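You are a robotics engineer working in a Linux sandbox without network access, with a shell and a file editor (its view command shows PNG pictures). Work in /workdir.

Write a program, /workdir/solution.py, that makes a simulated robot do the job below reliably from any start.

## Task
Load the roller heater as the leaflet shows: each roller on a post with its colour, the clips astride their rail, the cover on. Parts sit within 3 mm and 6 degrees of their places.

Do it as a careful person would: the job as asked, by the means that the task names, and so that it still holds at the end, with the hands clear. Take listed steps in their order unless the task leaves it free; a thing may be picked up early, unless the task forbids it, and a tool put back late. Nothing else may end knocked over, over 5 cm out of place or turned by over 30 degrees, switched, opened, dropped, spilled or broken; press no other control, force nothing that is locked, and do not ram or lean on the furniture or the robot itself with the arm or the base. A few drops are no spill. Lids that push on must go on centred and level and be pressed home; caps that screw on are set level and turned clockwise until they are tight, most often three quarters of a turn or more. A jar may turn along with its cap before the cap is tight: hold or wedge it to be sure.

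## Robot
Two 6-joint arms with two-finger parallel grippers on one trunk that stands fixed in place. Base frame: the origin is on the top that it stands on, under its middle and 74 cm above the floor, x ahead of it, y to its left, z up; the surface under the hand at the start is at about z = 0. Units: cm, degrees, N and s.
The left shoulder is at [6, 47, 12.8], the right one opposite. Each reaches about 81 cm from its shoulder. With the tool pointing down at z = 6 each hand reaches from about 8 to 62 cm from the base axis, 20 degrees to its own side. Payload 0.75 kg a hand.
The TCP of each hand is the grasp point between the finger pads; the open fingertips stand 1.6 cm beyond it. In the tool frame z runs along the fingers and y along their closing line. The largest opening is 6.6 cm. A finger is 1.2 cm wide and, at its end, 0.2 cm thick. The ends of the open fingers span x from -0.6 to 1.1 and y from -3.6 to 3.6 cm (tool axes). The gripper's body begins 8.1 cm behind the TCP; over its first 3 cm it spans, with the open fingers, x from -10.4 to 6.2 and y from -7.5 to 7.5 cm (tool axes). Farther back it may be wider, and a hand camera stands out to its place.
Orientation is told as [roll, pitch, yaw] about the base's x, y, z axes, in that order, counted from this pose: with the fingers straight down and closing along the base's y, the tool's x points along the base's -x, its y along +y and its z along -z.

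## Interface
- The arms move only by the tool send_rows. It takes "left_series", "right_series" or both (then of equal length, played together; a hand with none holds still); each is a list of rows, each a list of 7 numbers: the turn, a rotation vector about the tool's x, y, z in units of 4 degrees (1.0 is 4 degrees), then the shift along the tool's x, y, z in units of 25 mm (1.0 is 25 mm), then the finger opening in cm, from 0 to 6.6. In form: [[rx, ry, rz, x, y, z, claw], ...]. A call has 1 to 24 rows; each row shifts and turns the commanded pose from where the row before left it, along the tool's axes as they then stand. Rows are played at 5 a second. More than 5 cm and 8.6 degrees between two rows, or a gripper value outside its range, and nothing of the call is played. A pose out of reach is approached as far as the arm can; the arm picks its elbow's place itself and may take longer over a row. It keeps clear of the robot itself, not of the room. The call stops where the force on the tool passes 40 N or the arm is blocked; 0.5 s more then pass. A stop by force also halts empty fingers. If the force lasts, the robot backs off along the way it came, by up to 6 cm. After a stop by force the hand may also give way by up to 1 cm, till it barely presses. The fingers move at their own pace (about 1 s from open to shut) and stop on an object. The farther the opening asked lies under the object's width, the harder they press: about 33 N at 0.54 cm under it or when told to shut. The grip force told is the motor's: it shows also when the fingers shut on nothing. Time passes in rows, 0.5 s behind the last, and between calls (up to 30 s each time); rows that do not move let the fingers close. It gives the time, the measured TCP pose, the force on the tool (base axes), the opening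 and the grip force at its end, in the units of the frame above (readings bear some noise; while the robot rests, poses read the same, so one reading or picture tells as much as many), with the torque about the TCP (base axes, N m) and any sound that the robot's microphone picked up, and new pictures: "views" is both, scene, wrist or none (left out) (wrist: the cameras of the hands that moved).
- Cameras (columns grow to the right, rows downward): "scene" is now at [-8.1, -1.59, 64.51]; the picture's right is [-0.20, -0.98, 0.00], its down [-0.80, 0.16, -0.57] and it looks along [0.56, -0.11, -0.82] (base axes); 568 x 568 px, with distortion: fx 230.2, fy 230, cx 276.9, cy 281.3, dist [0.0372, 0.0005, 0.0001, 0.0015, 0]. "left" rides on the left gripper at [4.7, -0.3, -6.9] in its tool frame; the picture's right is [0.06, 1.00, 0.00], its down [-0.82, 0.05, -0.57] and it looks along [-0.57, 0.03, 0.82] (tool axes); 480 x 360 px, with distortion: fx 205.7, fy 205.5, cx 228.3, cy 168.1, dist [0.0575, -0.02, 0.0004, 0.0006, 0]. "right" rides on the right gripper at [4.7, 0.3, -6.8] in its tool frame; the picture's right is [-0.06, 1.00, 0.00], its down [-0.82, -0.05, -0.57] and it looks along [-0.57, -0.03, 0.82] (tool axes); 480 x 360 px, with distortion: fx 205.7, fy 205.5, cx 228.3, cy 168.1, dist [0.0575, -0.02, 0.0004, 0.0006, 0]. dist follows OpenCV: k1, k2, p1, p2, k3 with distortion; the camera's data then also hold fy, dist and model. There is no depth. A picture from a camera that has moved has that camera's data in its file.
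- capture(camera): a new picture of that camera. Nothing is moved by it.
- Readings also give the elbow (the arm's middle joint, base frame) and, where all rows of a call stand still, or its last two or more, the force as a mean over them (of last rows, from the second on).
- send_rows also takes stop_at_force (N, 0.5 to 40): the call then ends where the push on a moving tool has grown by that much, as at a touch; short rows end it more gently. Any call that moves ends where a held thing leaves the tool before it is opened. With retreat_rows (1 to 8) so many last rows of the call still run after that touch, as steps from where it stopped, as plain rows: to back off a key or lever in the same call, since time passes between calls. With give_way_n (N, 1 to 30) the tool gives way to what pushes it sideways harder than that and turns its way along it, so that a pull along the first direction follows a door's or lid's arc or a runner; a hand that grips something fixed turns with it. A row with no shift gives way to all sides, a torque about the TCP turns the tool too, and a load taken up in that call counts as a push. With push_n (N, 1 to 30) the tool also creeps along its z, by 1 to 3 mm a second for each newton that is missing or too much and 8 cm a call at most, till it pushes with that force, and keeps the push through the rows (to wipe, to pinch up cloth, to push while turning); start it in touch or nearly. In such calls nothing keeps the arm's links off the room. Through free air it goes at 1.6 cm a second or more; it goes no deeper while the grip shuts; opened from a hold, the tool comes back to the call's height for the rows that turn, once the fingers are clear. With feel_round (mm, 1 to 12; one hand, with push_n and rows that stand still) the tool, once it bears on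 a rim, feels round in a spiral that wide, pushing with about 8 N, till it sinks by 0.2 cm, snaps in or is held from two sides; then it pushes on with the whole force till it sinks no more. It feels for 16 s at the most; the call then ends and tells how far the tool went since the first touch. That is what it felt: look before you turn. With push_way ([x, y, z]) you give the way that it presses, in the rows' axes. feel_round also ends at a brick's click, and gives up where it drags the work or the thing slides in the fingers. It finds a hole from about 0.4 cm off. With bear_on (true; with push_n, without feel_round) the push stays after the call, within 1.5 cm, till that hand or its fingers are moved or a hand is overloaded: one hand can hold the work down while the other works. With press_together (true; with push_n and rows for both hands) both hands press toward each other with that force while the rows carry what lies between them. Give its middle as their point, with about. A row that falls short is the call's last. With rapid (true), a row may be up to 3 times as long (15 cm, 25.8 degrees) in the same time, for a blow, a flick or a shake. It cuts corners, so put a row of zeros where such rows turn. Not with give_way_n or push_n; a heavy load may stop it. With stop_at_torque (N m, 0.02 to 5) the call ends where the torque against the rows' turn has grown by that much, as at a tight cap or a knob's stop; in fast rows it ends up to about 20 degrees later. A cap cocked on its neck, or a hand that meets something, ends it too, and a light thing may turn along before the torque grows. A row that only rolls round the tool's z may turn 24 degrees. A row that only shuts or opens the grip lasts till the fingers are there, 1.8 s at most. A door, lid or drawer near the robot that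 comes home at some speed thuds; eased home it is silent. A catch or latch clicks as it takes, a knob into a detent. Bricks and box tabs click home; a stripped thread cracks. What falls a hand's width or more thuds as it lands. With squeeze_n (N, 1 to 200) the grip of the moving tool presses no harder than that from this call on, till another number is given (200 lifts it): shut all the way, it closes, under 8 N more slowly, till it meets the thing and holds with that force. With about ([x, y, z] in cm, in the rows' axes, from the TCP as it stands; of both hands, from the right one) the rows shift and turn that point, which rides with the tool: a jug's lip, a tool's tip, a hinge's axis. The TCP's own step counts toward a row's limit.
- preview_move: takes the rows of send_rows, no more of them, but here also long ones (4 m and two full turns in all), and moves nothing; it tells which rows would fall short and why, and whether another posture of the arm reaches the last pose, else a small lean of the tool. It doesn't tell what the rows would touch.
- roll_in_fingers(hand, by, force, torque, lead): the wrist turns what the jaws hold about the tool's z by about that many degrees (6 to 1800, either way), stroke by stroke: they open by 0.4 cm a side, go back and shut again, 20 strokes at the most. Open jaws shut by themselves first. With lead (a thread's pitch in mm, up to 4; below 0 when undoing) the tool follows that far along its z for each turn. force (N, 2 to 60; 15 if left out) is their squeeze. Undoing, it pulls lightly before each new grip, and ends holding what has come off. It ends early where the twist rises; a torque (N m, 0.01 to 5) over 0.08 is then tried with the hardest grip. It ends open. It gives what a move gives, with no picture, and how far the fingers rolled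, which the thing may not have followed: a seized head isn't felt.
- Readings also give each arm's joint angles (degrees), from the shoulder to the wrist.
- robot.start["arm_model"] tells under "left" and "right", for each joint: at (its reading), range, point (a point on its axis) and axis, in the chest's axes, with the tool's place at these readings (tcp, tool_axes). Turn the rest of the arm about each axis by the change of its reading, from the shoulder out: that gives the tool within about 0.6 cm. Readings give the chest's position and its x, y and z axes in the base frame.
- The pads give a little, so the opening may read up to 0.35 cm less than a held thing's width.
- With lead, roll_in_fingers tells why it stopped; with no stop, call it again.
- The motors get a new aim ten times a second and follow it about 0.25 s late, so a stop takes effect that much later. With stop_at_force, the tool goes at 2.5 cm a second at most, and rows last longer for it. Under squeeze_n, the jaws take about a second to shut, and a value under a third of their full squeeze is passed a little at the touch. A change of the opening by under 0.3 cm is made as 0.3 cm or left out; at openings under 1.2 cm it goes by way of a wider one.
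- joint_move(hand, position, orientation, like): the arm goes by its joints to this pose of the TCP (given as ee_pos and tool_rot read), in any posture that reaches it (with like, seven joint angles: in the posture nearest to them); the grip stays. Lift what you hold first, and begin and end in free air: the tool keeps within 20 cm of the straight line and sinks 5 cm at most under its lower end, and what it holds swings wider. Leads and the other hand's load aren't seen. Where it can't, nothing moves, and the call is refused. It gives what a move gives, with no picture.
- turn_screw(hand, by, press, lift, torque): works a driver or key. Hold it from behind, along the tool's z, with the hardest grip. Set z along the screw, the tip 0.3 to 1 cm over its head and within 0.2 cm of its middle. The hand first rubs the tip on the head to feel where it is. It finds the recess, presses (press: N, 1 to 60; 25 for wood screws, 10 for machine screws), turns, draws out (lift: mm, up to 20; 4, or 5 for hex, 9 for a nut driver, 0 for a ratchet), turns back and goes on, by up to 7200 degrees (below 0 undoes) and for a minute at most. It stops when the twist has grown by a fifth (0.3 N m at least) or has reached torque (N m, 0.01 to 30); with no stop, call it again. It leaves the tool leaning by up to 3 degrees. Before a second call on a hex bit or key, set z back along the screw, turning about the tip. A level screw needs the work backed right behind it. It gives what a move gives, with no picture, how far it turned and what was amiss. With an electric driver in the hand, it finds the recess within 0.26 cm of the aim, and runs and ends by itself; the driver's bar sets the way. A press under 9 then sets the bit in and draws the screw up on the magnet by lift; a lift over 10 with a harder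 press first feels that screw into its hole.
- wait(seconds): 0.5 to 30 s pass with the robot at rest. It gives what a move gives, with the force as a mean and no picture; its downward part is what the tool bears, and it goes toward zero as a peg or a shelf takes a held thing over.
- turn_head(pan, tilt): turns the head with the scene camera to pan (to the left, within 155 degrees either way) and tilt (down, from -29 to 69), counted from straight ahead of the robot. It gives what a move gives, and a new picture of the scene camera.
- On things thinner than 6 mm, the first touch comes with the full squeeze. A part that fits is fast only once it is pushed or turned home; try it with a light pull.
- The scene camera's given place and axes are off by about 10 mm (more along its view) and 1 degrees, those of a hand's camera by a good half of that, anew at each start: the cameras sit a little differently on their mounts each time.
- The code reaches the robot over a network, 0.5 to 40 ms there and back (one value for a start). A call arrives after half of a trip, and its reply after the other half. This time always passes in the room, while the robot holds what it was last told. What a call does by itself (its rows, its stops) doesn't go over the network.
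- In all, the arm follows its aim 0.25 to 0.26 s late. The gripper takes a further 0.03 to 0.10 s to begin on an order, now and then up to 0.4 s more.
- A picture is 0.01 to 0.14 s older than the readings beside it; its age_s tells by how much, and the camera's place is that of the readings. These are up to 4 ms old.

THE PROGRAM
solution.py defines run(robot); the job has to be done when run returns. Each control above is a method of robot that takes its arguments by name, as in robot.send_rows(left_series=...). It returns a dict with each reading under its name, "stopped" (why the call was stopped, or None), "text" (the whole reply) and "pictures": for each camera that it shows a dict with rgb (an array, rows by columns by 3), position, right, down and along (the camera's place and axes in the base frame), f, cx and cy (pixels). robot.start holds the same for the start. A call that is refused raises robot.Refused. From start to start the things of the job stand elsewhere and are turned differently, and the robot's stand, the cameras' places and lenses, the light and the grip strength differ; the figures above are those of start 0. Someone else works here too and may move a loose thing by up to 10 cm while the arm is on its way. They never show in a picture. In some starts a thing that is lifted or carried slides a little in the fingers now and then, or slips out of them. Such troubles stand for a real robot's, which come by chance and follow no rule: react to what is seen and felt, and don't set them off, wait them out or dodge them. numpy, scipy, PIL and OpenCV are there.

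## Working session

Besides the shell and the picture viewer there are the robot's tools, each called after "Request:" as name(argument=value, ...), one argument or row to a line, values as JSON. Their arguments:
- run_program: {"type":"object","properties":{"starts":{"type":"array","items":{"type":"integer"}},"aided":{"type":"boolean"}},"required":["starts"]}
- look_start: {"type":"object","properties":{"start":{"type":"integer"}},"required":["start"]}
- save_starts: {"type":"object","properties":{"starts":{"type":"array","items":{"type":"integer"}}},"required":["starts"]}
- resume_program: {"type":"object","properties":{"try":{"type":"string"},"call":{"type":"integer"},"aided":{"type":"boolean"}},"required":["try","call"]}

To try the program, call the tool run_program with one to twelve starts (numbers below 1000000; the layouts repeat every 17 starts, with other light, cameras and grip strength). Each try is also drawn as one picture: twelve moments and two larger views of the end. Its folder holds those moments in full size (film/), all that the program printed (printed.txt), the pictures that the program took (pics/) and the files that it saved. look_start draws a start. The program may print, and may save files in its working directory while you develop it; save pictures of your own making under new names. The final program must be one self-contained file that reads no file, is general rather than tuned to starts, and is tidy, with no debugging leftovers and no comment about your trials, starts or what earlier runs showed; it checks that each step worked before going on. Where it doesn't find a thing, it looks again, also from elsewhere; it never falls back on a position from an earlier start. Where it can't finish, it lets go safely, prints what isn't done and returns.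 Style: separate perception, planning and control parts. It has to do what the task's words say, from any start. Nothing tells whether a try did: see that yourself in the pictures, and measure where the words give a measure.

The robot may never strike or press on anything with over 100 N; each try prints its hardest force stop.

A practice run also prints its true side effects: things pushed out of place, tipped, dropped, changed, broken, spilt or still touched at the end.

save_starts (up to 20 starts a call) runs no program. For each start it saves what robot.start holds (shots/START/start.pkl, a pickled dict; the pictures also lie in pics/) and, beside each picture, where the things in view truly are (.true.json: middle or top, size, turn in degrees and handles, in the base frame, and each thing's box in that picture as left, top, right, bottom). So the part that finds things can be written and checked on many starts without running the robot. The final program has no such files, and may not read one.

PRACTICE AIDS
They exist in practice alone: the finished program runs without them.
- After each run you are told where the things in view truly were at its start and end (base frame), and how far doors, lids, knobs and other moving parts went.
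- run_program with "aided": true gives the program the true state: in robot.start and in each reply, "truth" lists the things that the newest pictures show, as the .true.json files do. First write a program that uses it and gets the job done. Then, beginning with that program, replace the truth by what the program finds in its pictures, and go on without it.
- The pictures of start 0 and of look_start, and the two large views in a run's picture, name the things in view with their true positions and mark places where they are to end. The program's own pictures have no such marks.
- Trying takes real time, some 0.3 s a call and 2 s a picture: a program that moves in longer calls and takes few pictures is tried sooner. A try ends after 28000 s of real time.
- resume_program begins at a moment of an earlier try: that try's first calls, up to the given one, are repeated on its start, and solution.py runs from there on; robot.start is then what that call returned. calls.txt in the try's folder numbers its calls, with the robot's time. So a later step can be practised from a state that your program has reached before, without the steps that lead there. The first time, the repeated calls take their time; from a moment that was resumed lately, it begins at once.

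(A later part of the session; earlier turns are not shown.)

```bash
cd /workdir && cat src/40_view.py src/45_search.py src/50_find.py
```

```text
# =============================================================================
# Perception
# =============================================================================

# Hue range and the saturation over which a colour fades in.
HUES = {PURPLE: (258, 314, 0.15, 0.4), PINK: (318, 368, 0.1, 0.3), GREEN: (135, 205, 0.15, 0.4),
        YELLOW: (28, 64, 0.42, 0.9), MAROON: (294, 366, 0.12, 0.35)}
TINTS = {PURPLE: (0.25, -0.8, 0.55), PINK: (0.65, -0.75, 0.1), GREEN: (-0.8, 0.45, 0.35)}  # away from grey


def ramp(value, low, high):
    return np.clip((value - low) / (high - low), 0, 1)


def likeness(rgb, stuff):
    """How much each pixel of a two-dimensional array looks like that stuff."""
    if stuff == CLEAR:
        return (rgb[..., 2] - rgb[..., 1]) / 25
    if stuff not in HUES:
        return np.log(rgb.mean(-1) + 10) * (-2 if stuff == DARK else 2)
    hue, saturation, value = np.moveaxis(cv2.cvtColor(rgb, cv2.COLOR_RGB2HSV), -1, 0)
    first, last, pale, full = HUES[stuff]
    inside = (last - first) / 2 - np.abs(wrap(hue - (first + last) / 2))
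    colourful = ramp(saturation * value, 4, 12) * ramp(saturation, 0.08, 0.2)
    if stuff == YELLOW:  # wood is as yellow only where it is paler
        saturation = saturation + 0.016 * (hue - 32)
    like = ramp(inside, -3, 5) * ramp(saturation, pale, full) * colourful
    return like - np.log(rgb[..., 1] / 150 + 0.1) if stuff == MAROON else like


class View:
    """An undistorted picture, the camera's pose, and how far that pose may be off."""

    def __init__(self, picture, camera, doubt):
        height, width = picture["rgb"].shape[:2]
        self.focal = np.array([picture["f"], picture.get("fy", picture["f"])], float)
        self.centre = np.array([picture["cx"], picture["cy"]], float)
        K = np.array([[self.focal[0], 0, self.centre[0]], [0, self.focal[1], self.centre[1]], [0, 0, 1]])
        u, v = cv2.initUndistortRectifyMap(K, np.array(picture.get("dist", [0.0] * 5), float), None, K,
                                           (width, height), cv2.CV_32FC1)
        self.rgb = cv2.remap(picture["rgb"].astype(np.float32), u, v, cv2.INTER_CUBIC,
                             borderMode=cv2.BORDER_REPLICATE).clip(0, 255)
        self.blind = ((u < 1) | (v < 1) | (u > width - 2) | (v > height - 2)).astype(np.float32)
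        self.camera, self.doubt, self.maps = camera, doubt, {}

    @property
    def eye(self):
        return self.camera[:3, 3]

    def project(self, points):
        seen = apply(inverse(self.camera), points)
        return seen[..., :2] / np.maximum(seen[..., 2:], 0.05) * self.focal + self.centre

    def unproject(self, pixels, height):
        """Where the rays through these pixels meet a level plane."""
        flat = (np.asarray(pixels, float) - self.centre) / self.focal
        rays = np.concatenate([flat, np.ones_like(flat[..., :1])], -1) @ self.camera[:3, :3].T
        return self.eye + rays * (height - self.eye[2]) / np.minimum(rays[..., 2:], -1e-3)

    def sample(self, image, pixels, outside=0.0):
        pixels = np.clip(pixels, -1e4, 1e4).astype(np.float32)
        return cv2.remap(image, pixels[..., 0], pixels[..., 1], cv2.INTER_LINEAR,
                         borderMode=cv2.BORDER_CONSTANT, borderValue=outside)

    def hidden(self, pixels):
        return self.sample(self.blind, pixels, outside=1.0) > 0.01

    def map_of(self, stuff):
        if stuff not in self.maps:
            self.maps[stuff] = likeness(cv2.GaussianBlur(self.rgb, (0, 0), 0.7), stuff)
        return self.maps[stuff]

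    def mask(self, outline, margin=3, convex=False):
        """Leave out what lies within this outline of points, or within their hull."""
        pixels = np.clip(self.project(outline), -3000, 3000).round().astype(np.int32)
        pixels = cv2.convexHull(pixels) if convex else pixels
        cv2.fillPoly(self.blind, [pixels], 1.0)
        cv2.polylines(self.blind, [pixels], True, 1.0, 2 * margin)

    def without(self, stuff, things):
        """A copy that leaves out where these things, given as (shape, pose), look like that stuff."""
        alike = [other for other in HUES if HUES[other][0] < HUES[stuff][1] and HUES[stuff][0] < HUES[other][1]]
        height, width = self.blind.shape
        through = self.unproject(np.stack(np.meshgrid(np.arange(1, width, 3), np.arange(1, height, 3)), -1), 0.0)
        shows = np.zeros(through.shape[:2], np.float32)
        for shape, place in things:
            seen = shape.cast(apply(inverse(place), self.eye), apply(inverse(place), through.reshape(-1, 3)))[1]
            shows[np.isin(seen, alike).reshape(shows.shape)] = 1
        view = copy.copy(self)
        view.blind = np.maximum(self.blind, cv2.resize(cv2.dilate(shows, np.ones((3, 3))), (width, height)))
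        return view

    def unveil(self, points):
        """Stretch the contrast so that these points, seen through the milky cover, span dark to white."""
        pixels = self.project(points)[None]
        colours = self.sample(self.rgb, pixels)[~self.hidden(pixels)]
        if len(colours) > 20:
            dark, white = np.percentile(colours, (5, 92), axis=0).astype(np.float32)
            self.rgb, self.maps = (55 + 160 * (self.rgb - dark) / np.maximum(white - dark, 30)).clip(0, 255), {}


class Fit:
    """A shape matched to the edges in a view, from a guessed pose and that guess's covariance."""

    PIXEL_NOISE = 0.8

    def __init__(self, view, shape, guess, doubt, reaches=(10, 6, 4, 2.5), others=()):
        self.view, self.shape, self.pose, self.others = view, shape, guess, others
        carry = adjoint(inverse(guess) @ view.camera)
        prior = np.linalg.inv(doubt + carry @ view.doubt @ carry.T)
        for reach in reaches:
            self.find_edges(reach)
            for _ in range(4):
                miss, slope = self.misses()
                weight = 1 / (1 + (4 * miss / reach) ** 2) / self.PIXEL_NOISE ** 2
                self.information = slope.T @ (slope * weight[:, None])
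                pull = slope.T @ (weight * miss) + prior @ to_twist(inverse(guess) @ self.pose)
                self.pose = self.pose @ from_twist(-np.linalg.solve(self.information + prior, pull))
        self.covariance = np.linalg.inv(self.information + prior)
        self.support = int((np.abs(self.misses()[0]) < 1.0).sum())
        self.share = self.support / max(self.expected, 1)

    def good(self, support, share):
        return self.support >= support and self.share >= share

    def visible_edges(self):
        """The edge points that should show, with their pixels and their outward directions there."""
        view, shape = self.view, self.shape
        eye = apply(inverse(self.pose), view.eye)
        points, normals, shows = shape.outline(eye)
        pixels = view.project(apply(self.pose, points))
        index = np.flatnonzero(shows & ~view.hidden(pixels[None])[0])
        points, normals, pixels = points[index], normals[index], pixels[index]
        distance = np.linalg.norm(points - eye, axis=1)
        step = normals * (2.0 * distance / view.focal[0])[:, None]
        inner, outer = shape.cast(eye, points - step)[1], shape.cast(eye, points + step)[1]
        keep = ((inner == shape.stuff[index]) | shape.edges_only) & shape.allowed[index, outer]
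        for other, place in self.others:
            into = inverse(place) @ self.pose
            for probe in (points - step, points + step):
                depth, stuff = other.cast(apply(into, eye), apply(into, probe))
                keep &= (depth > distance) & (stuff != shape.stuff[index])
        along = unit(view.project(apply(self.pose, points + 0.01 * shape.along[index])) - pixels)
        out = along[:, ::-1] * [1, -1]
        out *= np.sign(((view.project(apply(self.pose, points + 0.01 * normals)) - pixels) * out).sum(1))[:, None]
        return index[keep], pixels[keep], out[keep]

    def find_edges(self, reach):
        """Search across each visible edge for the step where its stuff ends."""
        index, pixels, out = self.visible_edges()
        self.expected, self.index, self.found, self.out = len(index), index, pixels, out
        if not len(index):
            return
        steps = np.arange(-reach - 2.5, reach + 2.51, 0.5)
        lines = pixels[:, None] + steps[:, None] * out[:, None]
        along = (out[:, ::-1] * [1, -1])[:, None]
        profile = sum(self.view.sample(self.view.rgb, lines + k * along) for k in (-1, 0, 1)) / 3
        profile = cv2.GaussianBlur(profile, (9, 1), 1.4)
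        cue = np.zeros(profile.shape[:2], np.float32)
        stuffs = self.shape.stuff[index]
        for stuff in np.unique(stuffs):
            cue[stuffs == stuff] = likeness(profile[stuffs == stuff], stuff)
        jump = np.linalg.norm(profile[:, 2:-4] - profile[:, 4:-2], axis=2)
        drop = ramp(cue[:, :-6] - cue[:, 6:], 0.03, 0.4)
        hidden = self.view.hidden(lines)
        drop[hidden[:, :-6] | hidden[:, 6:]] = 0
        before, here, after = jump[:, :-2], jump[:, 1:-1], jump[:, 2:]
        steps = steps[4:-4]
        strength = np.where((here >= before) & (here >= after), here * drop[:, 1:-1], 0)
        best = np.arange(len(index)), (np.sqrt(strength) * np.exp(-0.5 * (steps / reach) ** 2)).argmax(1)
        offset = steps[best[1]] + 0.25 * (before - after)[best] / np.minimum((before - 2 * here + after)[best], -1e-6)
        keep = strength[best] > np.where(stuffs == CLEAR, 1.2, 2.5)
        self.index, self.found, self.out = index[keep], (pixels + offset[:, None] * out)[keep], out[keep]

    def misses(self):
        """By how many pixels each edge is missed, and how that changes with a twist of the shape."""
        T = inverse(self.view.camera) @ self.pose
        points = self.shape.outline(inverse(T)[:3, 3])[0][self.index]
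        seen = apply(T, points)
        flat, scaled = seen[:, :2] / seen[:, 2:], self.out * self.view.focal
        miss = ((flat * self.view.focal + self.view.centre - self.found) * self.out).sum(1)
        pull = np.c_[scaled, -(scaled * flat).sum(1)] / seen[:, 2:] @ T[:3, :3]
        leeway = np.hypot(1, self.shape.slack[self.index] * self.view.focal[0] / seen[:, 2])
        return miss / leeway, np.c_[np.cross(points, pull), pull] / leeway[:, None]


def grid(radius, step):
    """Level shifts within a disc."""
    ticks = np.arange(-(radius // step), radius // step + 1) * step
    x, y = np.meshgrid(ticks, ticks)
    inside = np.hypot(x, y) <= radius + 1e-6
    return np.c_[x[inside], y[inside], 0 * x[inside]]


def match(view, shape, T, shifts, stuffs):
    """How well the shape's patches of these stuffs agree with the view, at each shift from T."""
    eye = apply(inverse(T), view.eye)
    toward = unit(shape.middle - eye)
    across = unit(np.cross(toward, [0.6, 0.8, 0.01]))
    ticks = np.linspace(-shape.radius, shape.radius, 25)
    through = shape.middle + np.stack(np.meshgrid(ticks, ticks), -1).reshape(-1, 2) @ [across, np.cross(toward, across)]
    depth, seen = shape.cast(eye, through)
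    points = np.where((seen != NOTHING)[:, None], eye + unit(through - eye) * depth[:, None], through)
    solid = ((seen != NOTHING) & (seen != CLEAR)).reshape(25, 25).astype(np.uint8)
    if not solid.any():
        return np.zeros(len(shifts))
    near = cv2.dilate(solid, np.ones((5, 5))).ravel() > 0
    points, seen = points[near], seen[near]
    pixels = view.project(apply(T, points) + shifts[:, None])
    open_to_view = ~view.hidden(pixels)
    weight = open_to_view / np.maximum(open_to_view.sum(1, keepdims=True), 1)
    score = 0
    for stuff in stuffs:
        value, wanted = view.sample(view.map_of(stuff), pixels), (seen == stuff).astype(float)
        mean, share = (weight * value).sum(1), weight @ wanted
        variances = ((weight * value ** 2).sum(1) - mean ** 2 + 0.005) * (share - share ** 2 + 0.002)
        score = score + ((weight * value) @ wanted - mean * share) / np.sqrt(variances)
    return score / len(stuffs) * np.sqrt(ramp(open_to_view.mean(1), 0.0, 0.6))


def best_shifts(view, shape, starts, shifts, stuffs, count):
    """The best few (score, pose), trying each of the starting poses at each of the shifts."""
    best = []
    for T in starts:
        score = match(view, shape, T, shifts, stuffs)
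        best.append((score.max(), shifted(T, shifts[score.argmax()])))
    return sorted(best, key=lambda entry: -entry[0])[:count]


def search(view, shape, starts, radius, step, stuffs, count=1):
    return best_shifts(view, shape, starts, grid(radius, step), stuffs, count)


def turned(T, angles):
    """The pose turned about the vertical through its origin, by each of the angles."""
    return [pose(turn(2, angle) @ T[:3, :3], T[:3, 3]) for angle in angles]


FOOT = 0.5  # about the height at which a loose part stands, on a tray or on the table


def spots(view, stuff, height, radius, ring=None, length=0.0, least=0.3, count=12):
    """Where at that height a disc or a bar of the stuff shows, with none of it in a ring round it."""
    step = 0.2
    x, y = np.meshgrid(np.arange(0, 66, step), np.arange(-70, 70, step))
    pixels = view.project(np.stack([x, y, np.full_like(x, height)], -1))
    value = view.sample(view.map_of(stuff), pixels) * ~view.hidden(pixels)
    offsets = np.stack(np.meshgrid(*2 * [np.arange(-30, 31) * step]), -1)
    yaws, scores = np.arange(0, 180, 15 if length else 180), []
    for yaw in yaws:
        along, across = np.moveaxis(np.abs(offsets @ turn(2, yaw)[:2, :2]), -1, 0)
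        distance = np.hypot(np.maximum(along - length / 2, 0), across)
        kernel = (distance <= radius) / (distance <= radius).sum()
        if ring:
            band = (distance >= ring[0]) & (distance <= ring[1])
            kernel = kernel - 1.3 * band / band.sum()
        scores.append(cv2.filter2D(value, -1, kernel))
    score, found = np.max(scores, 0), []
    while len(found) < count and score.max() > least:
        cell = np.unravel_index(score.argmax(), score.shape)
        found.append((x[cell], y[cell], yaws[np.argmax([each[cell] for each in scores])]))
        score[np.hypot(x - x[cell], y - y[cell]) < 1.8 + length] = 0
    return found


def fit_heater(view, loaded, guess, doubt=spread((0.05, 0.05, 0.3), (0.1, 0.1, 0.03)), reaches=(8, 5, 4, 3)):
    fit = Fit(view, heater_shape(loaded), guess, doubt, reaches)
    return fit if fit.good(10, 0.6) else None


def find_heater(view, loaded, near=None, radius=32.0, swing=180):
    """Search for the heater round a pose, or on the whole table."""
    shape, stuffs = heater_shape(loaded), (DARK, PURPLE, PINK, GREEN)
    starts = turned(upright(30, 0) if near is None else near, np.arange(-swing, swing, 10) + 5)
    rough = search(view, shape, starts, radius, min(2.0, radius / 5), stuffs, count=4)
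    fine = [search(view, shape, turned(T, (-6, -3, 0, 3, 6)), 2.0, 0.4, stuffs)[0] for _, T in rough]
    for score, T in sorted(fine, key=lambda entry: -entry[0])[:2]:
        fit = fit_heater(view, loaded, T, spread((0.05, 0.05, 3), (1, 1, 0.03)), (12, 9, 6, 4, 3, 2.5))
        if score > 0.2 and fit and fit.support >= 70:
            return fit
    return None


def part_doubt(kind, shift, tilt, swing):
    return spread((tilt, tilt, 0.001 if kind.round else swing), shift)


def scored_fit(view, kind, guess, doubt, reaches, others):
    fit = Fit(view, kind.shape, guess, doubt, reaches, others)
    fit.score = match(view, kind.shape, fit.pose, np.zeros((1, 3)), [kind.stuff])[0]
    return fit


def fit_part(view, kind, guess, shift=0.3, tilt=0.3, swing=3.0, reaches=(6, 4, 3, 2.5), others=()):
    """Fit a part that should be within about that shift, tilt and turn of the guess."""
    fit = scored_fit(view, kind, guess, part_doubt(kind, shift, tilt, swing), reaches, others)
    return fit if fit.good(25, 0.4) and fit.score > 0.4 else None


def best_of(fits):
    return max(filter(None, fits), key=lambda fit: fit.score + fit.share, default=None)


def find_part(view, kind, guess, radius, swing=0, others=()):
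    """Search for a part within a radius and a turn of the guess."""
    step = 4 if kind is COVER else 12
    starts = [guess] if kind.round else turned(guess, np.arange(-(swing // step), swing // step + 1) * step)
    rough = search(view, kind.shape, starts, radius, max(0.15, radius / 12), [kind.stuff], count=3)
    tilt = 0.3 if tilt_of(guess) < 1 else 3
    return best_of(fit_part(view, kind, T, tilt=tilt, swing=6, others=others) for score, T in rough if score > 0.35)


def find_seated(view, kind, seat, others):
    """A part on its seat, or some way up its post or rail."""
    play = 0.25 if kind is COVER else 0.1
    return best_of(fit_part(view, kind, shifted(seat, rise * Z), (play, play, 0.3), 0.6 * kind.lean, 2, others=others)
                   for rise in np.arange(0, kind.entry + 0.3, 0.5))


def find_held(view, kind, tool, grasp, others):
    """A part between the fingers, which may have slid or swivelled there."""
    def fit_at(T):
        return fit_part(view, kind, T, 0.25, 2.5, 2.5, (8, 6, 4, 3, 2.5), others)

    fit = fit_at(tool @ inverse(grasp.tool))
    if fit and fit.score > 0.55 and fit.share > 0.6 and not (kind.round and grasp.makeshift):
        return fit
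    slides = grid(1.5, 0.25)[:, :2] @ tool[:3, [0, 2]].T
    swivelled = [tool @ turned_about(inverse(grasp.tool), turn(1, angle), grasp.pinch) for angle in range(-48, 49, 6)]
    return best_of([fit, *(fit_at(T) for _, T in best_shifts(view, kind.shape, swivelled, slides, [kind.stuff], 6))])


def handle_spots(view, foot):
    return spots(view, MAROON, foot + COVER_TOP + 1.3, 0.7, (2.2, 3.0), 5.6, 0.5, 3)


def find_standing(view, kind):
    """The poses of all parts of a kind that stand on the table or on a tray, and how doubtful each is."""
    if kind.round:
        size, radius, swing = kind.blocks[0, 2], 0.4, 0
        places = spots(view, kind.stuff, FOOT + ROLLER_HEIGHT, 0.42 * size, (0.62 * size, 0.92 * size), least=0.2)
    elif kind is CLIP:
        places, radius, swing = spots(view, YELLOW, FOOT + 2.2, 1.1, least=0.5), 1.0, 90
    else:
        places, radius, swing = handle_spots(view, FOOT), 1.5, 12
    found = []
    for x, y, yaw in places:
        fit = find_part(view, kind, upright(x, y, FOOT, yaw), radius, swing)
        if fit and fit.score > 0.55 and fit.share > 0.5 and -1.6 < fit.pose[2, 3] - FOOT < 1.0:
            middle = apply(fit.pose, kind.shape.middle)
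            x, y, _ = view.unproject(view.project(middle), FOOT + kind.shape.middle[2])
            found.append((upright(x, y, FOOT, yaw_of(fit.pose)), np.trace(fit.covariance[3:, 3:])))
    return found


def find_stains(view, kind, floor):
    """Points at which a part may lie, any way up, on a floor of that height."""
    height = floor + kind.shows_at
    places = handle_spots(view, floor) if kind is COVER else spots(view, kind.stuff, height, 0.7, least=0.55)
    return [np.array([x, y, height]) for x, y, _ in places]


def top_evidence(view, kind, place):
    """How plainly a roller shows a tinted disc, not a dark bore, within the white rim where this pose has its top."""
    evidence, ring = 0.0, kind.blocks[0, 2] * np.array([turn(2, angle)[:, 0] for angle in range(0, 360, 20)])
    for height, out in ((0, -1), (ROLLER_HEIGHT, 1)):
        pixels = view.project(apply(place, np.array([0.2 * ring, 0.75 * ring]) + height * Z))
        middle, rim = np.log(np.median(view.sample(view.rgb, pixels), 1) + 5)
        tinted = ramp((middle - rim) @ TINTS[kind.stuff], 0.08, 0.15)
        hollow = (1 - tinted) * ramp((rim - middle).mean(), 0.5, 0.9)
        facing = out * place[:3, 2] @ unit(view.eye - apply(place, height * Z))
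        evidence += out * (tinted - hollow) * ramp(facing, 0.12, 0.4) * (1 - view.hidden(pixels).mean())
    return evidence


def right_way_up(views, kind, place, needed):
    """The pose, turned end over end if it is a roller's and the views give that much evidence for it."""
    if kind.round and sum(top_evidence(view, kind, place) for view in views) < -needed:
        return place @ pose(turn(0, 180), ROLLER_HEIGHT * Z)
    return place


def triangulate(views, stuff, near):
    """The middle of the patch of that stuff that the views share round a point."""
    points = near + grid(4.0, 0.25) + np.arange(max(0.8 - near[2], -6), 8, 0.25)[:, None, None] * Z
    votes = np.zeros(points.shape[:2])
    for view in views:
        patches = np.where(view.blind > 0, 0.3, view.map_of(stuff)).astype(np.float32)
        votes = votes + view.sample(cv2.GaussianBlur(patches, (0, 0), 4), view.project(points))
    return points[votes >= 0.9 * votes.max()].mean(0) if votes.max() > 0.45 * len(views) else None


def attitudes(kind):
    """Rotations that cover all ways that a part may lie."""
    count = np.arange(160 if kind.round else 110)
    tilts = np.degrees(np.arccos(1 - 2 * count / count[-1]))
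    return [turn(2, 137.5 * k) @ turn(1, tilt) @ turn(2, spin) for k, tilt in zip(count, tilts)
            for spin in range(0, 180, 180 if kind.round else 20) if kind.rests or tilt < 50]


def fit_jointly(views, kind, guess, others):
    """Fit a part to several views at once. Returns how well it agrees with them, and its pose."""
    carry = adjoint(pose(p=kind.shape.middle))
    loose = carry @ part_doubt(kind, 0.4, 6, 6) @ carry.T
    for reach in (8, 8, 6, 5, 4, 3):
        fits = [Fit(view, kind.shape, guess, loose, [reach], others) for view in views]
        weights = [np.linalg.inv(fit.covariance + spread(0.3, 0.08)) for fit in fits]
        pull = sum(weight @ to_twist(inverse(guess) @ fit.pose) for weight, fit in zip(weights, fits))
        guess = guess @ from_twist(np.linalg.solve(sum(weights), pull))
    fits = [scored_fit(view, kind, guess, spread(0.3, 0.05), [3], others) for view in views]
    return np.average([fit.score + fit.share for fit in fits], weights=[fit.expected + 1 for fit in fits]) / 2, guess


def find_fallen(views, kind, near, others):
    """The pose of a part that lies any way round a point, from several views, or None."""
    middle = triangulate(views, kind.stuff, near)
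    if middle is None:
        return None
    guesses, shifts = [pose(R, middle - R @ kind.shape.middle) for R in attitudes(kind)], grid(0.6, 0.3)
    guesses.sort(key=lambda T: -sum(match(view, kind.shape, T, shifts, [kind.stuff]).max() for view in views))
    for _ in range(2):
        agreement, place = max((fit_jointly(views, kind, T, others) for T in guesses[:16]), key=lambda entry: entry[0])
        guesses = [turned_about(place, place[:3, :3] @ R @ place[:3, :3].T, apply(place, kind.shape.middle))
                   for R in (turn(0, 0), turn(0, 180), turn(2, 90))]
    sunk = max(-kind.span(place)[0], 0)
    return shifted(right_way_up(views, kind, place, 0), sunk * Z) if agreement > 0.6 and sunk < 1.5 else None


def looks_like_wood(view, points):
    pixels = view.project(points)
    hue, saturation, value = np.moveaxis(cv2.cvtColor(view.sample(view.rgb, pixels), cv2.COLOR_RGB2HSV), -1, 0)
    return (hue > 15) & (hue < 50) & (saturation > 0.27) & (value > 60) & ~view.hidden(pixels)
```

```bash
cd /workdir && cat src/55_calib.py src/60_table.py src/70_plan.py
```

```text
# ---- Calibration ------------------------------------------------------------

OFFSET_DOUBT = np.array([1.2, 1.2, 1.2, 4.0, 4.0, 4.0])
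SLACK_DOUBT = np.r_[np.radians([0.3] * 3), [0.1] * 3]
CAMERA_DOUBT = spread(0.25, 0.1)
UNCALIBRATED_DOUBT = spread(4.0, 1.2)
SCENE_DOUBT = spread(1.0, (0.7, 0.7, 1.2))


class HandModel:
    """Where a hand and its camera truly are, given the joints' readings."""

    def __init__(self, hand, mount):
        self.hand, self.mount = hand, mount
        self.reset()

    def reset(self):
        self.offsets, self.slack, self.doubt = np.zeros(6), np.eye(4), UNCALIBRATED_DOUBT

    def tool(self, q):
        return forward_kinematics(self.hand, q + self.offsets) @ self.slack

    def joints(self, tool):
        return inverse_kinematics(self.hand, tool @ inverse(self.slack)) - self.offsets

    def view(self, picture, q, opening):
        tool = self.tool(q)
        view = View(picture, tool @ self.mount, self.doubt)
        for side in (-1, 1):
            view.mask(apply(tool, finger_outline(side, opening)))
        return view

    def fit_mount(self, picture, opening):
        """Find the camera's place on the hand from the fingers' outline. Tells whether it did."""
        view, shape = View(picture, self.mount, spread(0.4, (0.35, 0.35, 0.6))), finger_shape(opening)
        points, normals, _ = shape.outline(view.eye)
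        shifts = np.array(list(itertools.product(np.arange(-1.7, 1.71, 0.13), repeat=3)))[:, None]
        dark = cv2.GaussianBlur(ramp(view.rgb.max(2), 100, 50), (0, 0), 1.5)
        inside, outside = (view.sample(dark, view.project(shifts + points[::2] + k * normals[::2]))
                           for k in (-0.1, 0.1))
        guess = pose(p=shifts[(inside - outside).mean(1).argmax(), 0])
        fit = Fit(view, shape, guess, spread(0.01, 0.05), (8, 5, 3, 2.5))
        if fit.good(70, 0.7):
            self.mount = inverse(fit.pose) @ self.mount
        return fit.good(70, 0.7)


def calibrate(models, sightings, heater):
    """Fit the joints' offsets to sightings (hand, readings, fit) of the heater.

    Returns the heater's pose and how badly each sighting disagrees, in standard deviations.
    """
    seen, scales = [], []
    for _, _, fit in sightings:
        seen.append(inverse(fit.view.camera) @ fit.pose)
        carry = adjoint(inverse(seen[-1]))
        covariance = np.linalg.inv(fit.information + 1e-3 * np.eye(6)) + carry @ CAMERA_DOUBT @ carry.T
        scales.append(np.linalg.inv(np.linalg.cholesky(covariance)))

    def misses(x):
        for hand, values in zip(HANDS, x[3:].reshape(2, 12)):
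            models[hand].offsets, models[hand].slack = values[:6] * OFFSET_DOUBT, from_twist(values[6:] * SLACK_DOUBT)
        place = upright(x[0], x[1], 0, x[2])
        rows = [scale @ to_twist(inverse(models[hand].tool(q) @ models[hand].mount @ T) @ place)
                for (hand, q, _), T, scale in zip(sightings, seen, scales)]
        return np.concatenate([*rows, x[3:]])

    x = least_squares(misses, np.r_[heater[:2, 3], yaw_of(heater), np.zeros(24)], max_nfev=12).x
    return upright(x[0], x[1], 0, x[2]), np.linalg.norm(misses(x)[:-24].reshape(-1, 6), axis=1)


# ---- What is known of the table ---------------------------------------------

CELLS = np.stack(np.meshgrid(np.arange(0, 60, 0.5), np.arange(-60, 60, 0.5), [0.0]), -1)[:, :, 0]
AMONG_POSTS = 7.0  # about the height at which a part lies that has fallen on the heater

# Obstacles are rounded upright prisms: x, y, yaw, half x, half y, radius, top.
ROBOT = [(0, 0, 0, 0, 0, 5.3, 5.0), (-2, 0, 0, 0, 0, 3.5, 70.0),
         *((*shoulder(hand)[:2], 0, 0, 0, radius, top) for hand in HANDS for radius, top in ((10.5, 1.5), (7, 18)))]


def prisms_of(blocks, place):
    return [(*place[:2, 3], yaw_of(place), half_x, half_y, radius, place[2, 3] + top)
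            for half_x, half_y, radius, top in blocks]


def bulk_of(kind, place):
    if tilt_of(place) < 1:
        return prisms_of(kind.blocks, place)
    corners = kind.corners(place)
    middle, size, yaw = cv2.minAreaRect(corners[:, :2].astype(np.float32))
    return [(*middle, yaw, size[0] / 2, size[1] / 2, 0, corners[:, 2].max())]


def clearance(points, prisms):
    """How far each point lies outside the nearest prism."""
    gap = np.full(points.shape[:-1], 20.0)
    for x, y, yaw, half_x, half_y, radius, top in prisms:
        out = np.abs((points[..., :2] - (x, y)) @ turn(2, yaw)[:2, :2]) - (half_x, half_y)
        aside = np.hypot(*np.moveaxis(np.maximum(out, 0), -1, 0)) + np.minimum(out.max(-1), 0) - radius
        gap = np.minimum(gap, np.maximum(aside, points[..., 2] - top))
    return gap


class Part:
    """A loose part. One that is seen nearly upright is taken to stand."""

    def __init__(self, kind, place, doubt=0.0):
        self.kind, self.grasps = kind, kind.grasps
        self.seen_at(place, doubt)

    def seen_at(self, place, doubt=0.0):
        self.middle, self.doubt = apply(place, self.kind.shape.middle), doubt
        if tilt_of(place) < self.kind.lean + 2:
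            place = upright(*(self.middle - self.kind.shape.middle[2] * Z), yaw_of(place))
        self.place = place


class Hold:
    """A part in a hand, and the pose that it came from. Its place and foot are in the tool's frame."""

    def __init__(self, kind, hand, grasp, origin):
        self.kind, self.hand, self.origin = kind, hand, origin
        self.held_by(grasp)

    def held_by(self, grasp):
        self.grasp, self.grasps, self.place = grasp, [grasp], inverse(grasp.tool)
        self.foot = self.place[:3, 3]


class Table:
    """The heater, its loaded slots, the parts that are loose or in a hand, and where the table is bare.

    lost      the kind of the part that went missing last, and the point at which to look for it
    mishaps   the tool poses at which picking or placing has gone wrong
    """

    def __init__(self):
        self.heater, self.loaded, self.loose, self.hold = None, frozenset(), [], None
        self.lost, self.mishaps, self.bare = None, [], np.zeros(CELLS.shape[:2], bool)

    def seat(self, slot):
        return self.heater @ SLOTS[slot][1]

    def open_slots(self):
        """The empty slots of the leaflet's first unfinished step."""
        empty = [slot for slot in range(len(SLOTS)) if slot not in self.loaded]
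        return [slot for slot in empty if SLOTS[slot][0] is SLOTS[empty[0]][0]]

    def needed(self):
        return Counter(kind for slot, (kind, _) in enumerate(SLOTS) if slot not in self.loaded)

    def missing(self):
        """The kinds of which fewer parts are known than are still needed."""
        return list(self.needed() - Counter(part.kind for part in self.loose))

    def on_heater(self, point):
        return (np.abs(apply(inverse(self.heater), point)[:2]) < (13.5, 7.5)).all()

    def strays(self):
        return [part for part in self.loose if self.on_heater(part.middle)]

    def candidates(self):
        """The parts that may go next: the one in the hand, any that lie on the heater, else all of the step."""
        parts = [part for part in self.loose if part.kind is SLOTS[self.open_slots()[0]][0]]
        return [self.hold] if self.hold else [part for part in parts if part in self.strays()] or parts

    def note(self, part):
        """Enter a part, unless a better sighting has one there."""
        same = [other for other in self.loose if np.linalg.norm(other.middle - part.middle) < 2.0]
        if all(other.doubt >= part.doubt for other in same):
            self.loose = [other for other in self.loose if other not in same] + [part]

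    def lose(self, kind, place, radius=0.0):
        """A part is gone from that place, and others within the radius may have been knocked."""
        point = apply(place, kind.shape.middle)
        point[2] = (AMONG_POSTS if self.on_heater(point) else FOOT) + kind.shows_at
        self.loose, self.lost = [part for part in self.loose if apart(part.place, place) > radius], (kind, point)

    def things(self, parts=()):
        """The heater and these parts, each as (shape, pose)."""
        return [(heater_shape(self.loaded), self.heater), *((part.kind.shape, part.place) for part in parts)]

    def prisms(self, without=(), also_loaded=()):
        prisms = [*ROBOT, *prisms_of([(13.5, 7.5, 0, DECK_TOP)], self.heater),
                  *prisms_of([(0.3, 6.1, 0, RAIL_TOP)], self.heater @ upright(RAIL_X, 0))]
        for slot, (kind, _) in enumerate(SLOTS):
            if slot in self.loaded or slot in also_loaded:
                prisms += bulk_of(kind, self.seat(slot))
            elif kind.round:
                prisms += prisms_of([(0, 0, POST_RADIUS[kind.stuff], POST_TOP - DECK_TOP)], self.seat(slot))
        for part in self.loose:
            if part not in without:
                prisms += bulk_of(part.kind, part.place)
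        return prisms

    def is_bare(self, points):
        cells = ((points[..., :2] - CELLS[0, 0, :2]) / 0.5).round().astype(int)
        column, line = np.moveaxis(np.clip(cells, 0, np.array(CELLS.shape[1::-1]) - 1), -1, 0)
        return self.bare[line, column]


# =============================================================================
# Planning
# =============================================================================

CARRY = 13.5  # the height of a carried part's lowest point
FULLY_OPEN, PICK_MARGIN, RELEASE_MARGIN = 6.6, 1.8, 0.7
RELAY_COST = 5.0
SIDE_ROOM = 59.5  # how far to either side the arms may go, since a wall may stand beside the table
LOWEST_JOINTS, HIGHEST_JOINTS = np.array([-130, -90, 27, -95, 20, -160]), np.array([130, 62, 158, 95, 119, 160])
WIDE_AIMS = ((30, 20), (30, 42), (45, 26))
FURTHER_AIMS = ((16, 8), (44, 4), (46, 46), (18, 30), (30, 56), (54, 14))

# A part goes to a slot, with its place in the heater's frame, or to a place on the table, with no slot.
Move = namedtuple("Move", "cost hand part grasp pick_turn slot place")


def reaches(q):
    return ((q > LOWEST_JOINTS) & (q < HIGHEST_JOINTS)).all(-1)


def carried(tools, points):
    """Points of the tool's frame, for a stack of tool poses."""
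    return points @ np.swapaxes(tools[..., :3, :3], -1, -2) + tools[..., None, :3, 3]


def outreach(points):
    """How far the hand reaches toward the leaflet, which leans at the back of the table."""
    return (points[..., 0] - 0.5 * points[..., 2]).max(-1) - 46


def trespass(hand, tools):
    """By how much the arm comes too near to a side wall or to the robot itself, for a stack of tool poses."""
    bearing, lean = np.radians(np.moveaxis(inverse_kinematics(hand, tools), -1, 0)[:2])
    elbow, body = shoulder(hand)[1] + UPPER_ARM[2] * np.sin(lean) * np.sin(bearing), carried(tools, HAND_BODY)
    aside = np.maximum(np.abs(elbow) + 3.5, np.abs(body[..., 1]).max(-1)) - SIDE_ROOM
    return np.maximum(aside, 0) + 3 * np.maximum(1.5 - clearance(body, ROBOT).min(-1), 0)


def roomy(hand, tool):
    """The tool's pose, shifted on the level as little as will give the arm room."""
    shifts = grid(9, 1.5)
    costs = 10 * trespass(hand, np.array([shifted(tool, by) for by in shifts])) + np.linalg.norm(shifts, axis=1)
    return shifted(tool, shifts[costs.argmin()])


def within_reach(model, tool, pivot):
    """The tool's pose, leant toward the shoulder about the pivot as far as the arm needs it."""
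    axis = unit(np.cross(Z, shoulder(model.hand) - pivot))
    for angle in np.arange(0, 20, 0.5):
        leant = turned_about(tool, Rotation.from_rotvec(np.radians(angle) * axis).as_matrix(), pivot)
        if model.joints(leant)[2] > LOWEST_JOINTS[2]:
            break
    return leant


def swing(model, start, end):
    """Poses on an arc round the shoulder, turning as the joints do on their straight way."""
    first, last, centre = model.joints(start), model.joints(end), shoulder(model.hand)
    a, b = (np.array([np.hypot(x, y), np.arctan2(y, x), z]) for x, y, z in (T[:3, 3] - centre for T in (start, end)))

    def pose_at(t):
        radius, bearing, z = a + t * (b - a)
        return pose(model.tool(first + t * (last - first))[:3, :3],
                    centre + [radius * np.cos(bearing), radius * np.sin(bearing), z])

    step = 20 * max((to_twist(inverse(pose_at(t)) @ pose_at(t + 0.05)) for t in (0, 0.5, 0.95)), key=np.linalg.norm)
    count = int(max(np.linalg.norm(step[3:]) / 3.0, np.degrees(np.linalg.norm(step[:3])) / 7.0)) + 1
    return [roomy(model.hand, pose_at(k / count)) for k in range(1, count)] + [end]


def aloft(kind, place):
    """The pose at which a part is carried over a place."""
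    return shifted(place, max(CARRY - kind.span(place)[0], 0) * Z)


def way_up(tool):
    """The way up between the fingers, scaled to rise by 1."""
    way = Z - tool[2, 1] * tool[:3, 1]
    return way / way[2]


# ---- Where to look from -----------------------------------------------------

def vantages(model, aims, heights, pitches, ahead):
    """Tool poses that the arm reaches and from which its camera sees one of the aims, with their joint angles."""
    tools = []
    for aim, yaw, pitch, height in itertools.product(aims, range(0, 360, 15), pitches, heights):
        tool = tool_pose((0, 0, height), yaw, pitch)
        eye, ray = apply(tool, model.mount[:3, 3]), tool[:3, :3] @ [-ahead, 0, 1]
        tools.append(shifted(tool, aim - eye - ray * (aim[2] - eye[2]) / ray[2]))
    tools = np.array(tools)
    q, points = model.joints(tools), carried(tools, hand_points(FULLY_OPEN))
    clear = (clearance(points, ROBOT).min(-1) > 3) & (outreach(points) < 0) & (trespass(model.hand, tools) == 0)
    good = reaches(q) & (q[:, 2] > 36) & (np.abs(q[:, 5]) < 110) & clear
    return tools[good], q[good]


def varied_vantages(model, aims, heights, count):
    """Vantages in postures that differ as much as they can."""
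    tools, q = vantages(model, aims, heights, (-8, 4, 16, 28), 0.4)
    if not len(tools):
        return []
    spaced = q * [1, 1, 1, 2, 1, 0.5]
    gaps, chosen = -np.linalg.norm(spaced - spaced.mean(0), axis=1), []
    for _ in range(min(count, len(tools))):
        chosen.append(gaps.argmax())
        gaps = np.linalg.norm(spaced[:, None] - spaced[chosen], axis=2).min(1)
    return [tools[k] for k in chosen[:1] + sorted(chosen[1:], key=lambda k: q[k, 5])]


def heater_vantages(model, heater, count):
    return varied_vantages(model, apply(heater, [(x, 0, DECK_TOP) for x in (-5, 0, 5)]), (17, 23), count)


def stations_round(models, point):
    """A few (hand, tool pose) from which a point is seen from several sides."""
    hand = "left" if point[1] > 0 else "right"
    return [(hand, tool) for tool in varied_vantages(models[hand], [point], [max(17, point[2] + 9)], 4)]


def survey_rounds(models):
    """Lists of (hand, tool pose) that cover the table, first coarsely, then closely."""
    for height, aims in itertools.product((26, 19), (WIDE_AIMS, FURTHER_AIMS)):
        stations = []
        for hand, (x, y) in itertools.product(HANDS, aims):
            tools, q = vantages(models[hand], [np.array([x, y * SIDE[hand], 3.0])], [height], (0, 10, 20, 30), 0.33)
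            strain = (q[:, 5] / 90) ** 2 + ramp(q[:, 2], 60, 30) + (1 + tools[:, 2, 2]) * 10
            stations += [(hand, tools[k]) for k in np.argsort(strain)[:1]]
        yield stations


# ---- What to move, and how --------------------------------------------------

def share_in_sight(model, tools, points):
    """The share of the points that the camera sees beside the fingers, for a stack of tool poses."""
    seen = (points - carried(tools, model.mount[None, :3, 3])) @ tools[..., :3, :3]
    ahead, aside = -seen[..., 0] / seen[..., 2], np.abs(seen[..., 1]) / seen[..., 2]
    return ((ahead > -0.05) & (ahead < 0.4) & (aside < 0.9)).mean(-1)


def posture_costs(model, tools, rises, landmarks):
    """The cost to the arm of these tool poses, and of rising from them, first clear, then to carry."""
    low, clear, carrying = (model.joints(shifted(tools, rise * Z)) for rise in (0, *rises))
    cost = 2 * ramp(carrying[:, 2], 45, 11) ** 2 + 2 * ramp(clear[:, 2], 45, 22) ** 2
    cost += (low[:, 5] / 160) ** 2 + ramp(carrying[:, 4], 112, 120) + 50 * (carrying[:, 4] > 122)
    cost += 10 * np.max([trespass(model.hand, shifted(tools, rise * Z)) for rise in (0, rises[1])], 0)
    for rise in rises if landmarks is not None else ():
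        cost += 1.5 * np.exp(-8 * share_in_sight(model, shifted(tools, rise * Z), landmarks))
    return np.where(reaches(low) & reaches(clear), cost, np.inf)


def best_move(part, picks, puts, slot, place):
    total = picks.min(2) + puts.min(2)
    best = hand, grasp = np.unravel_index(total.argmin(), total.shape)
    pick_turn, put_turn = (part.kind.turns[costs[best].argmin()] for costs in (picks, puts))
    return Move(total[best], HANDS[hand], part, part.grasps[grasp], pick_turn, slot, place @ put_turn)


def cheapest(moves):
    return min((move for move in moves if move and np.isfinite(move.cost)), key=lambda move: move.cost, default=None)


class Planner:
    """Chooses the next move. Costs are arrays by hand, grasp and turn, infinite where a thing can't be done."""

    def __init__(self, models, table):
        self.models, self.table, self.slot = models, table, None

    def site_costs(self, kind, grasps, place, prisms, seated=False):
        """The costs of holding a part at a place."""
        tools = place @ kind.turns @ np.array([[grasp.tool] for grasp in grasps])
        tilt, cant = np.degrees(np.arccos(np.clip([-tools[..., 2, 2], np.abs(tools[..., 2, 1])], -1, 1)))
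        makeshift = np.array([[grasp.makeshift] for grasp in grasps])
        usable = (tilt < 60) & (cant > 55) & ~(makeshift & seated)
        cost = (makeshift + (tilt / (kind.easy if seated else 35)) ** 2 + ((90 - cant) / 15) ** 2)[usable]
        tools, bottom = tools[usable], kind.span(place)[0]

        margin = RELEASE_MARGIN if seated else PICK_MARGIN
        points = carried(tools, np.array([hand_points(grasp.width + margin) for grasp in grasps])[usable.nonzero()[0]])
        near = [p for p in prisms if np.hypot(*(p[:2] - place[:2, 3])) < 26 + np.hypot(*p[3:5]) + p[5]]
        gap = np.minimum(clearance(points, near), points[..., 2] + 0.3 - min(bottom, FOOT)).min(-1, initial=20)
        cost += np.where(gap > -0.3, 2 * np.exp(-gap / 0.5), np.inf) + 0.5 * np.maximum(outreach(points) - 1, 0)
        for failed in self.table.mishaps:
            alike = (tools[:, :3, :3] * failed[:3, :3]).sum((1, 2)) > 1 + 2 * np.cos(np.radians(25))
            cost += 2.5 * alike * (np.linalg.norm(tools[:, :3, 3] - failed[:3, 3], axis=1) < 2.5)

        rises = 1 + (kind.entry if seated else 1), max(CARRY - bottom, 2)
        landmarks = apply(self.table.heater, heater_shape(self.table.loaded).points[::3]) if seated else None
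        costs = np.full((len(HANDS), *usable.shape), np.inf)
        costs[:, usable] = [cost + posture_costs(self.models[hand], tools, rises, landmarks) for hand in HANDS]
        return costs

    def pick_costs(self, part):
        if part is self.table.hold:
            return np.array([[[0 if hand == part.hand else np.inf]] for hand in HANDS])
        return self.site_costs(part.kind, part.grasps, part.place, self.table.prisms([part]))

    def seat_costs(self, slot, grasps=None, also_loaded=()):
        kind, prisms = SLOTS[slot][0], self.table.prisms(self.table.strays(), also_loaded)
        grasps, seat = grasps or kind.grasps, self.table.seat(slot)
        costs = self.site_costs(kind, grasps, seat, prisms, seated=True)
        if kind is CLIP:  # a neighbour on the camera's side hides the divider that a clip is aimed by
            sides = -(seat @ kind.turns)[:, :3, 1]
            costs += 0.7 * (clearance(seat[:3, 3] + 3 * sides + 3 * Z, prisms) < 0)
        return costs

    def next_slot(self, picks):
        """The open slot that begins the cheapest order of filling them all, for parts that cost so much to pick."""
        handicap = np.minimum(picks.min(2), picks.min() + RELAY_COST).clip(0, 50)

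        @functools.lru_cache(maxsize=None)
        def cost(slot, earlier):
            return min((self.seat_costs(slot, also_loaded=earlier).min(2) + handicap).min(), 100)

        return min(itertools.permutations(self.table.open_slots()),
                   key=lambda order: sum(cost(slot, frozenset(order[:k])) for k, slot in enumerate(order)))[0]

    def bare_places(self, part, attitude, hands, count):
        """Poses on the bare table, clear of everything else and handy for these hands."""
        corners = part.kind.corners(attitude)
        ticks = np.array(list(itertools.product(np.linspace(0, 1, 7), repeat=2)))
        outline = np.c_[corners.min(0)[:2] - 0.7 + ticks * (np.ptp(corners, axis=0)[:2] + 1.4), 0 * ticks[:, 0]]
        shifts = CELLS[20:-16:4, 24:96:4].reshape(-1, 3)
        shifts = shifts[self.table.is_bare(outline + shifts[:, None]).mean(1) > 0.97]
        room = clearance(outline + shifts[:, None], self.table.prisms([part])).min(1)
        stretch = sum((np.linalg.norm((shifts - shoulder(hand))[:, :2], axis=1) - 42) ** 2 for hand in hands)
        order = np.argsort(stretch / 100 - np.minimum(room, 8) / 3 + ramp(np.linalg.norm(shifts, axis=1), 22, 12))
        return [shifted(attitude, shifts[k]) for k in order[room[order] > 1.0][:count]]

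    def stopover(self, part, picks, onward, rests=(np.eye(4),)):
        """The best move to a place on the table from which a further move, with these costs, takes the part on."""
        kind, prisms, moves = part.kind, self.table.prisms([part]), []
        hands = [HANDS[costs.min((1, 2)).argmin()] for costs in (picks, onward)]
        for rest in rests:
            yaws = [0] if kind.round and tilt_of(rest) < 1 else range(0, 180 if tilt_of(rest) < 1 else 360, 45)
            for attitude in turned(rest, yaws):
                for place in self.bare_places(part, attitude, hands, max(24 // len(yaws), 4)):
                    there = self.site_costs(kind, kind.grasps, place, prisms)
                    puts = self.site_costs(kind, part.grasps, place, prisms) if part is self.table.hold else there
                    move = best_move(part, picks, puts, None, place)
                    moves.append(move._replace(cost=move.cost + RELAY_COST + (there.min(2) + onward.min(2)).min()))
        return cheapest(moves)

    def turn_over(self, part, picks):
        """The best move that lays a part down so that a hand can stand it up from there."""
        tilts = np.array([[180 - tilt_of(grasp.tool)] for grasp in part.kind.grasps])
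        onward = np.where(tilts < 56, (tilts / 35) ** 2, np.inf) * np.ones((len(HANDS), 1, 1))
        return self.stopover(part, picks, onward + 0.01 * picks.min((1, 2), keepdims=True).clip(0, 50), part.kind.rests)

    def next_move(self):
        """The next move, or None."""
        table = self.table
        options = sorted(((part, self.pick_costs(part)) for part in table.candidates()), key=lambda o: o[1].min())
        if not table.hold or self.slot not in table.open_slots():
            self.slot = self.next_slot(options[0][1])
        seats = self.seat_costs(self.slot)
        move = cheapest(best_move(part, picks, self.seat_costs(self.slot, part.grasps) if table.hold else seats,
                                  self.slot, SLOTS[self.slot][1]) for part, picks in options)
        for part, picks in options:
            least = RELAY_COST + picks.min() + seats.min()
            if np.isfinite(least) and (not move or part is options[0][0] and move.cost > least):
                move = cheapest([move, self.stopover(part, picks, seats)]) or self.turn_over(part, picks)
        return move
```

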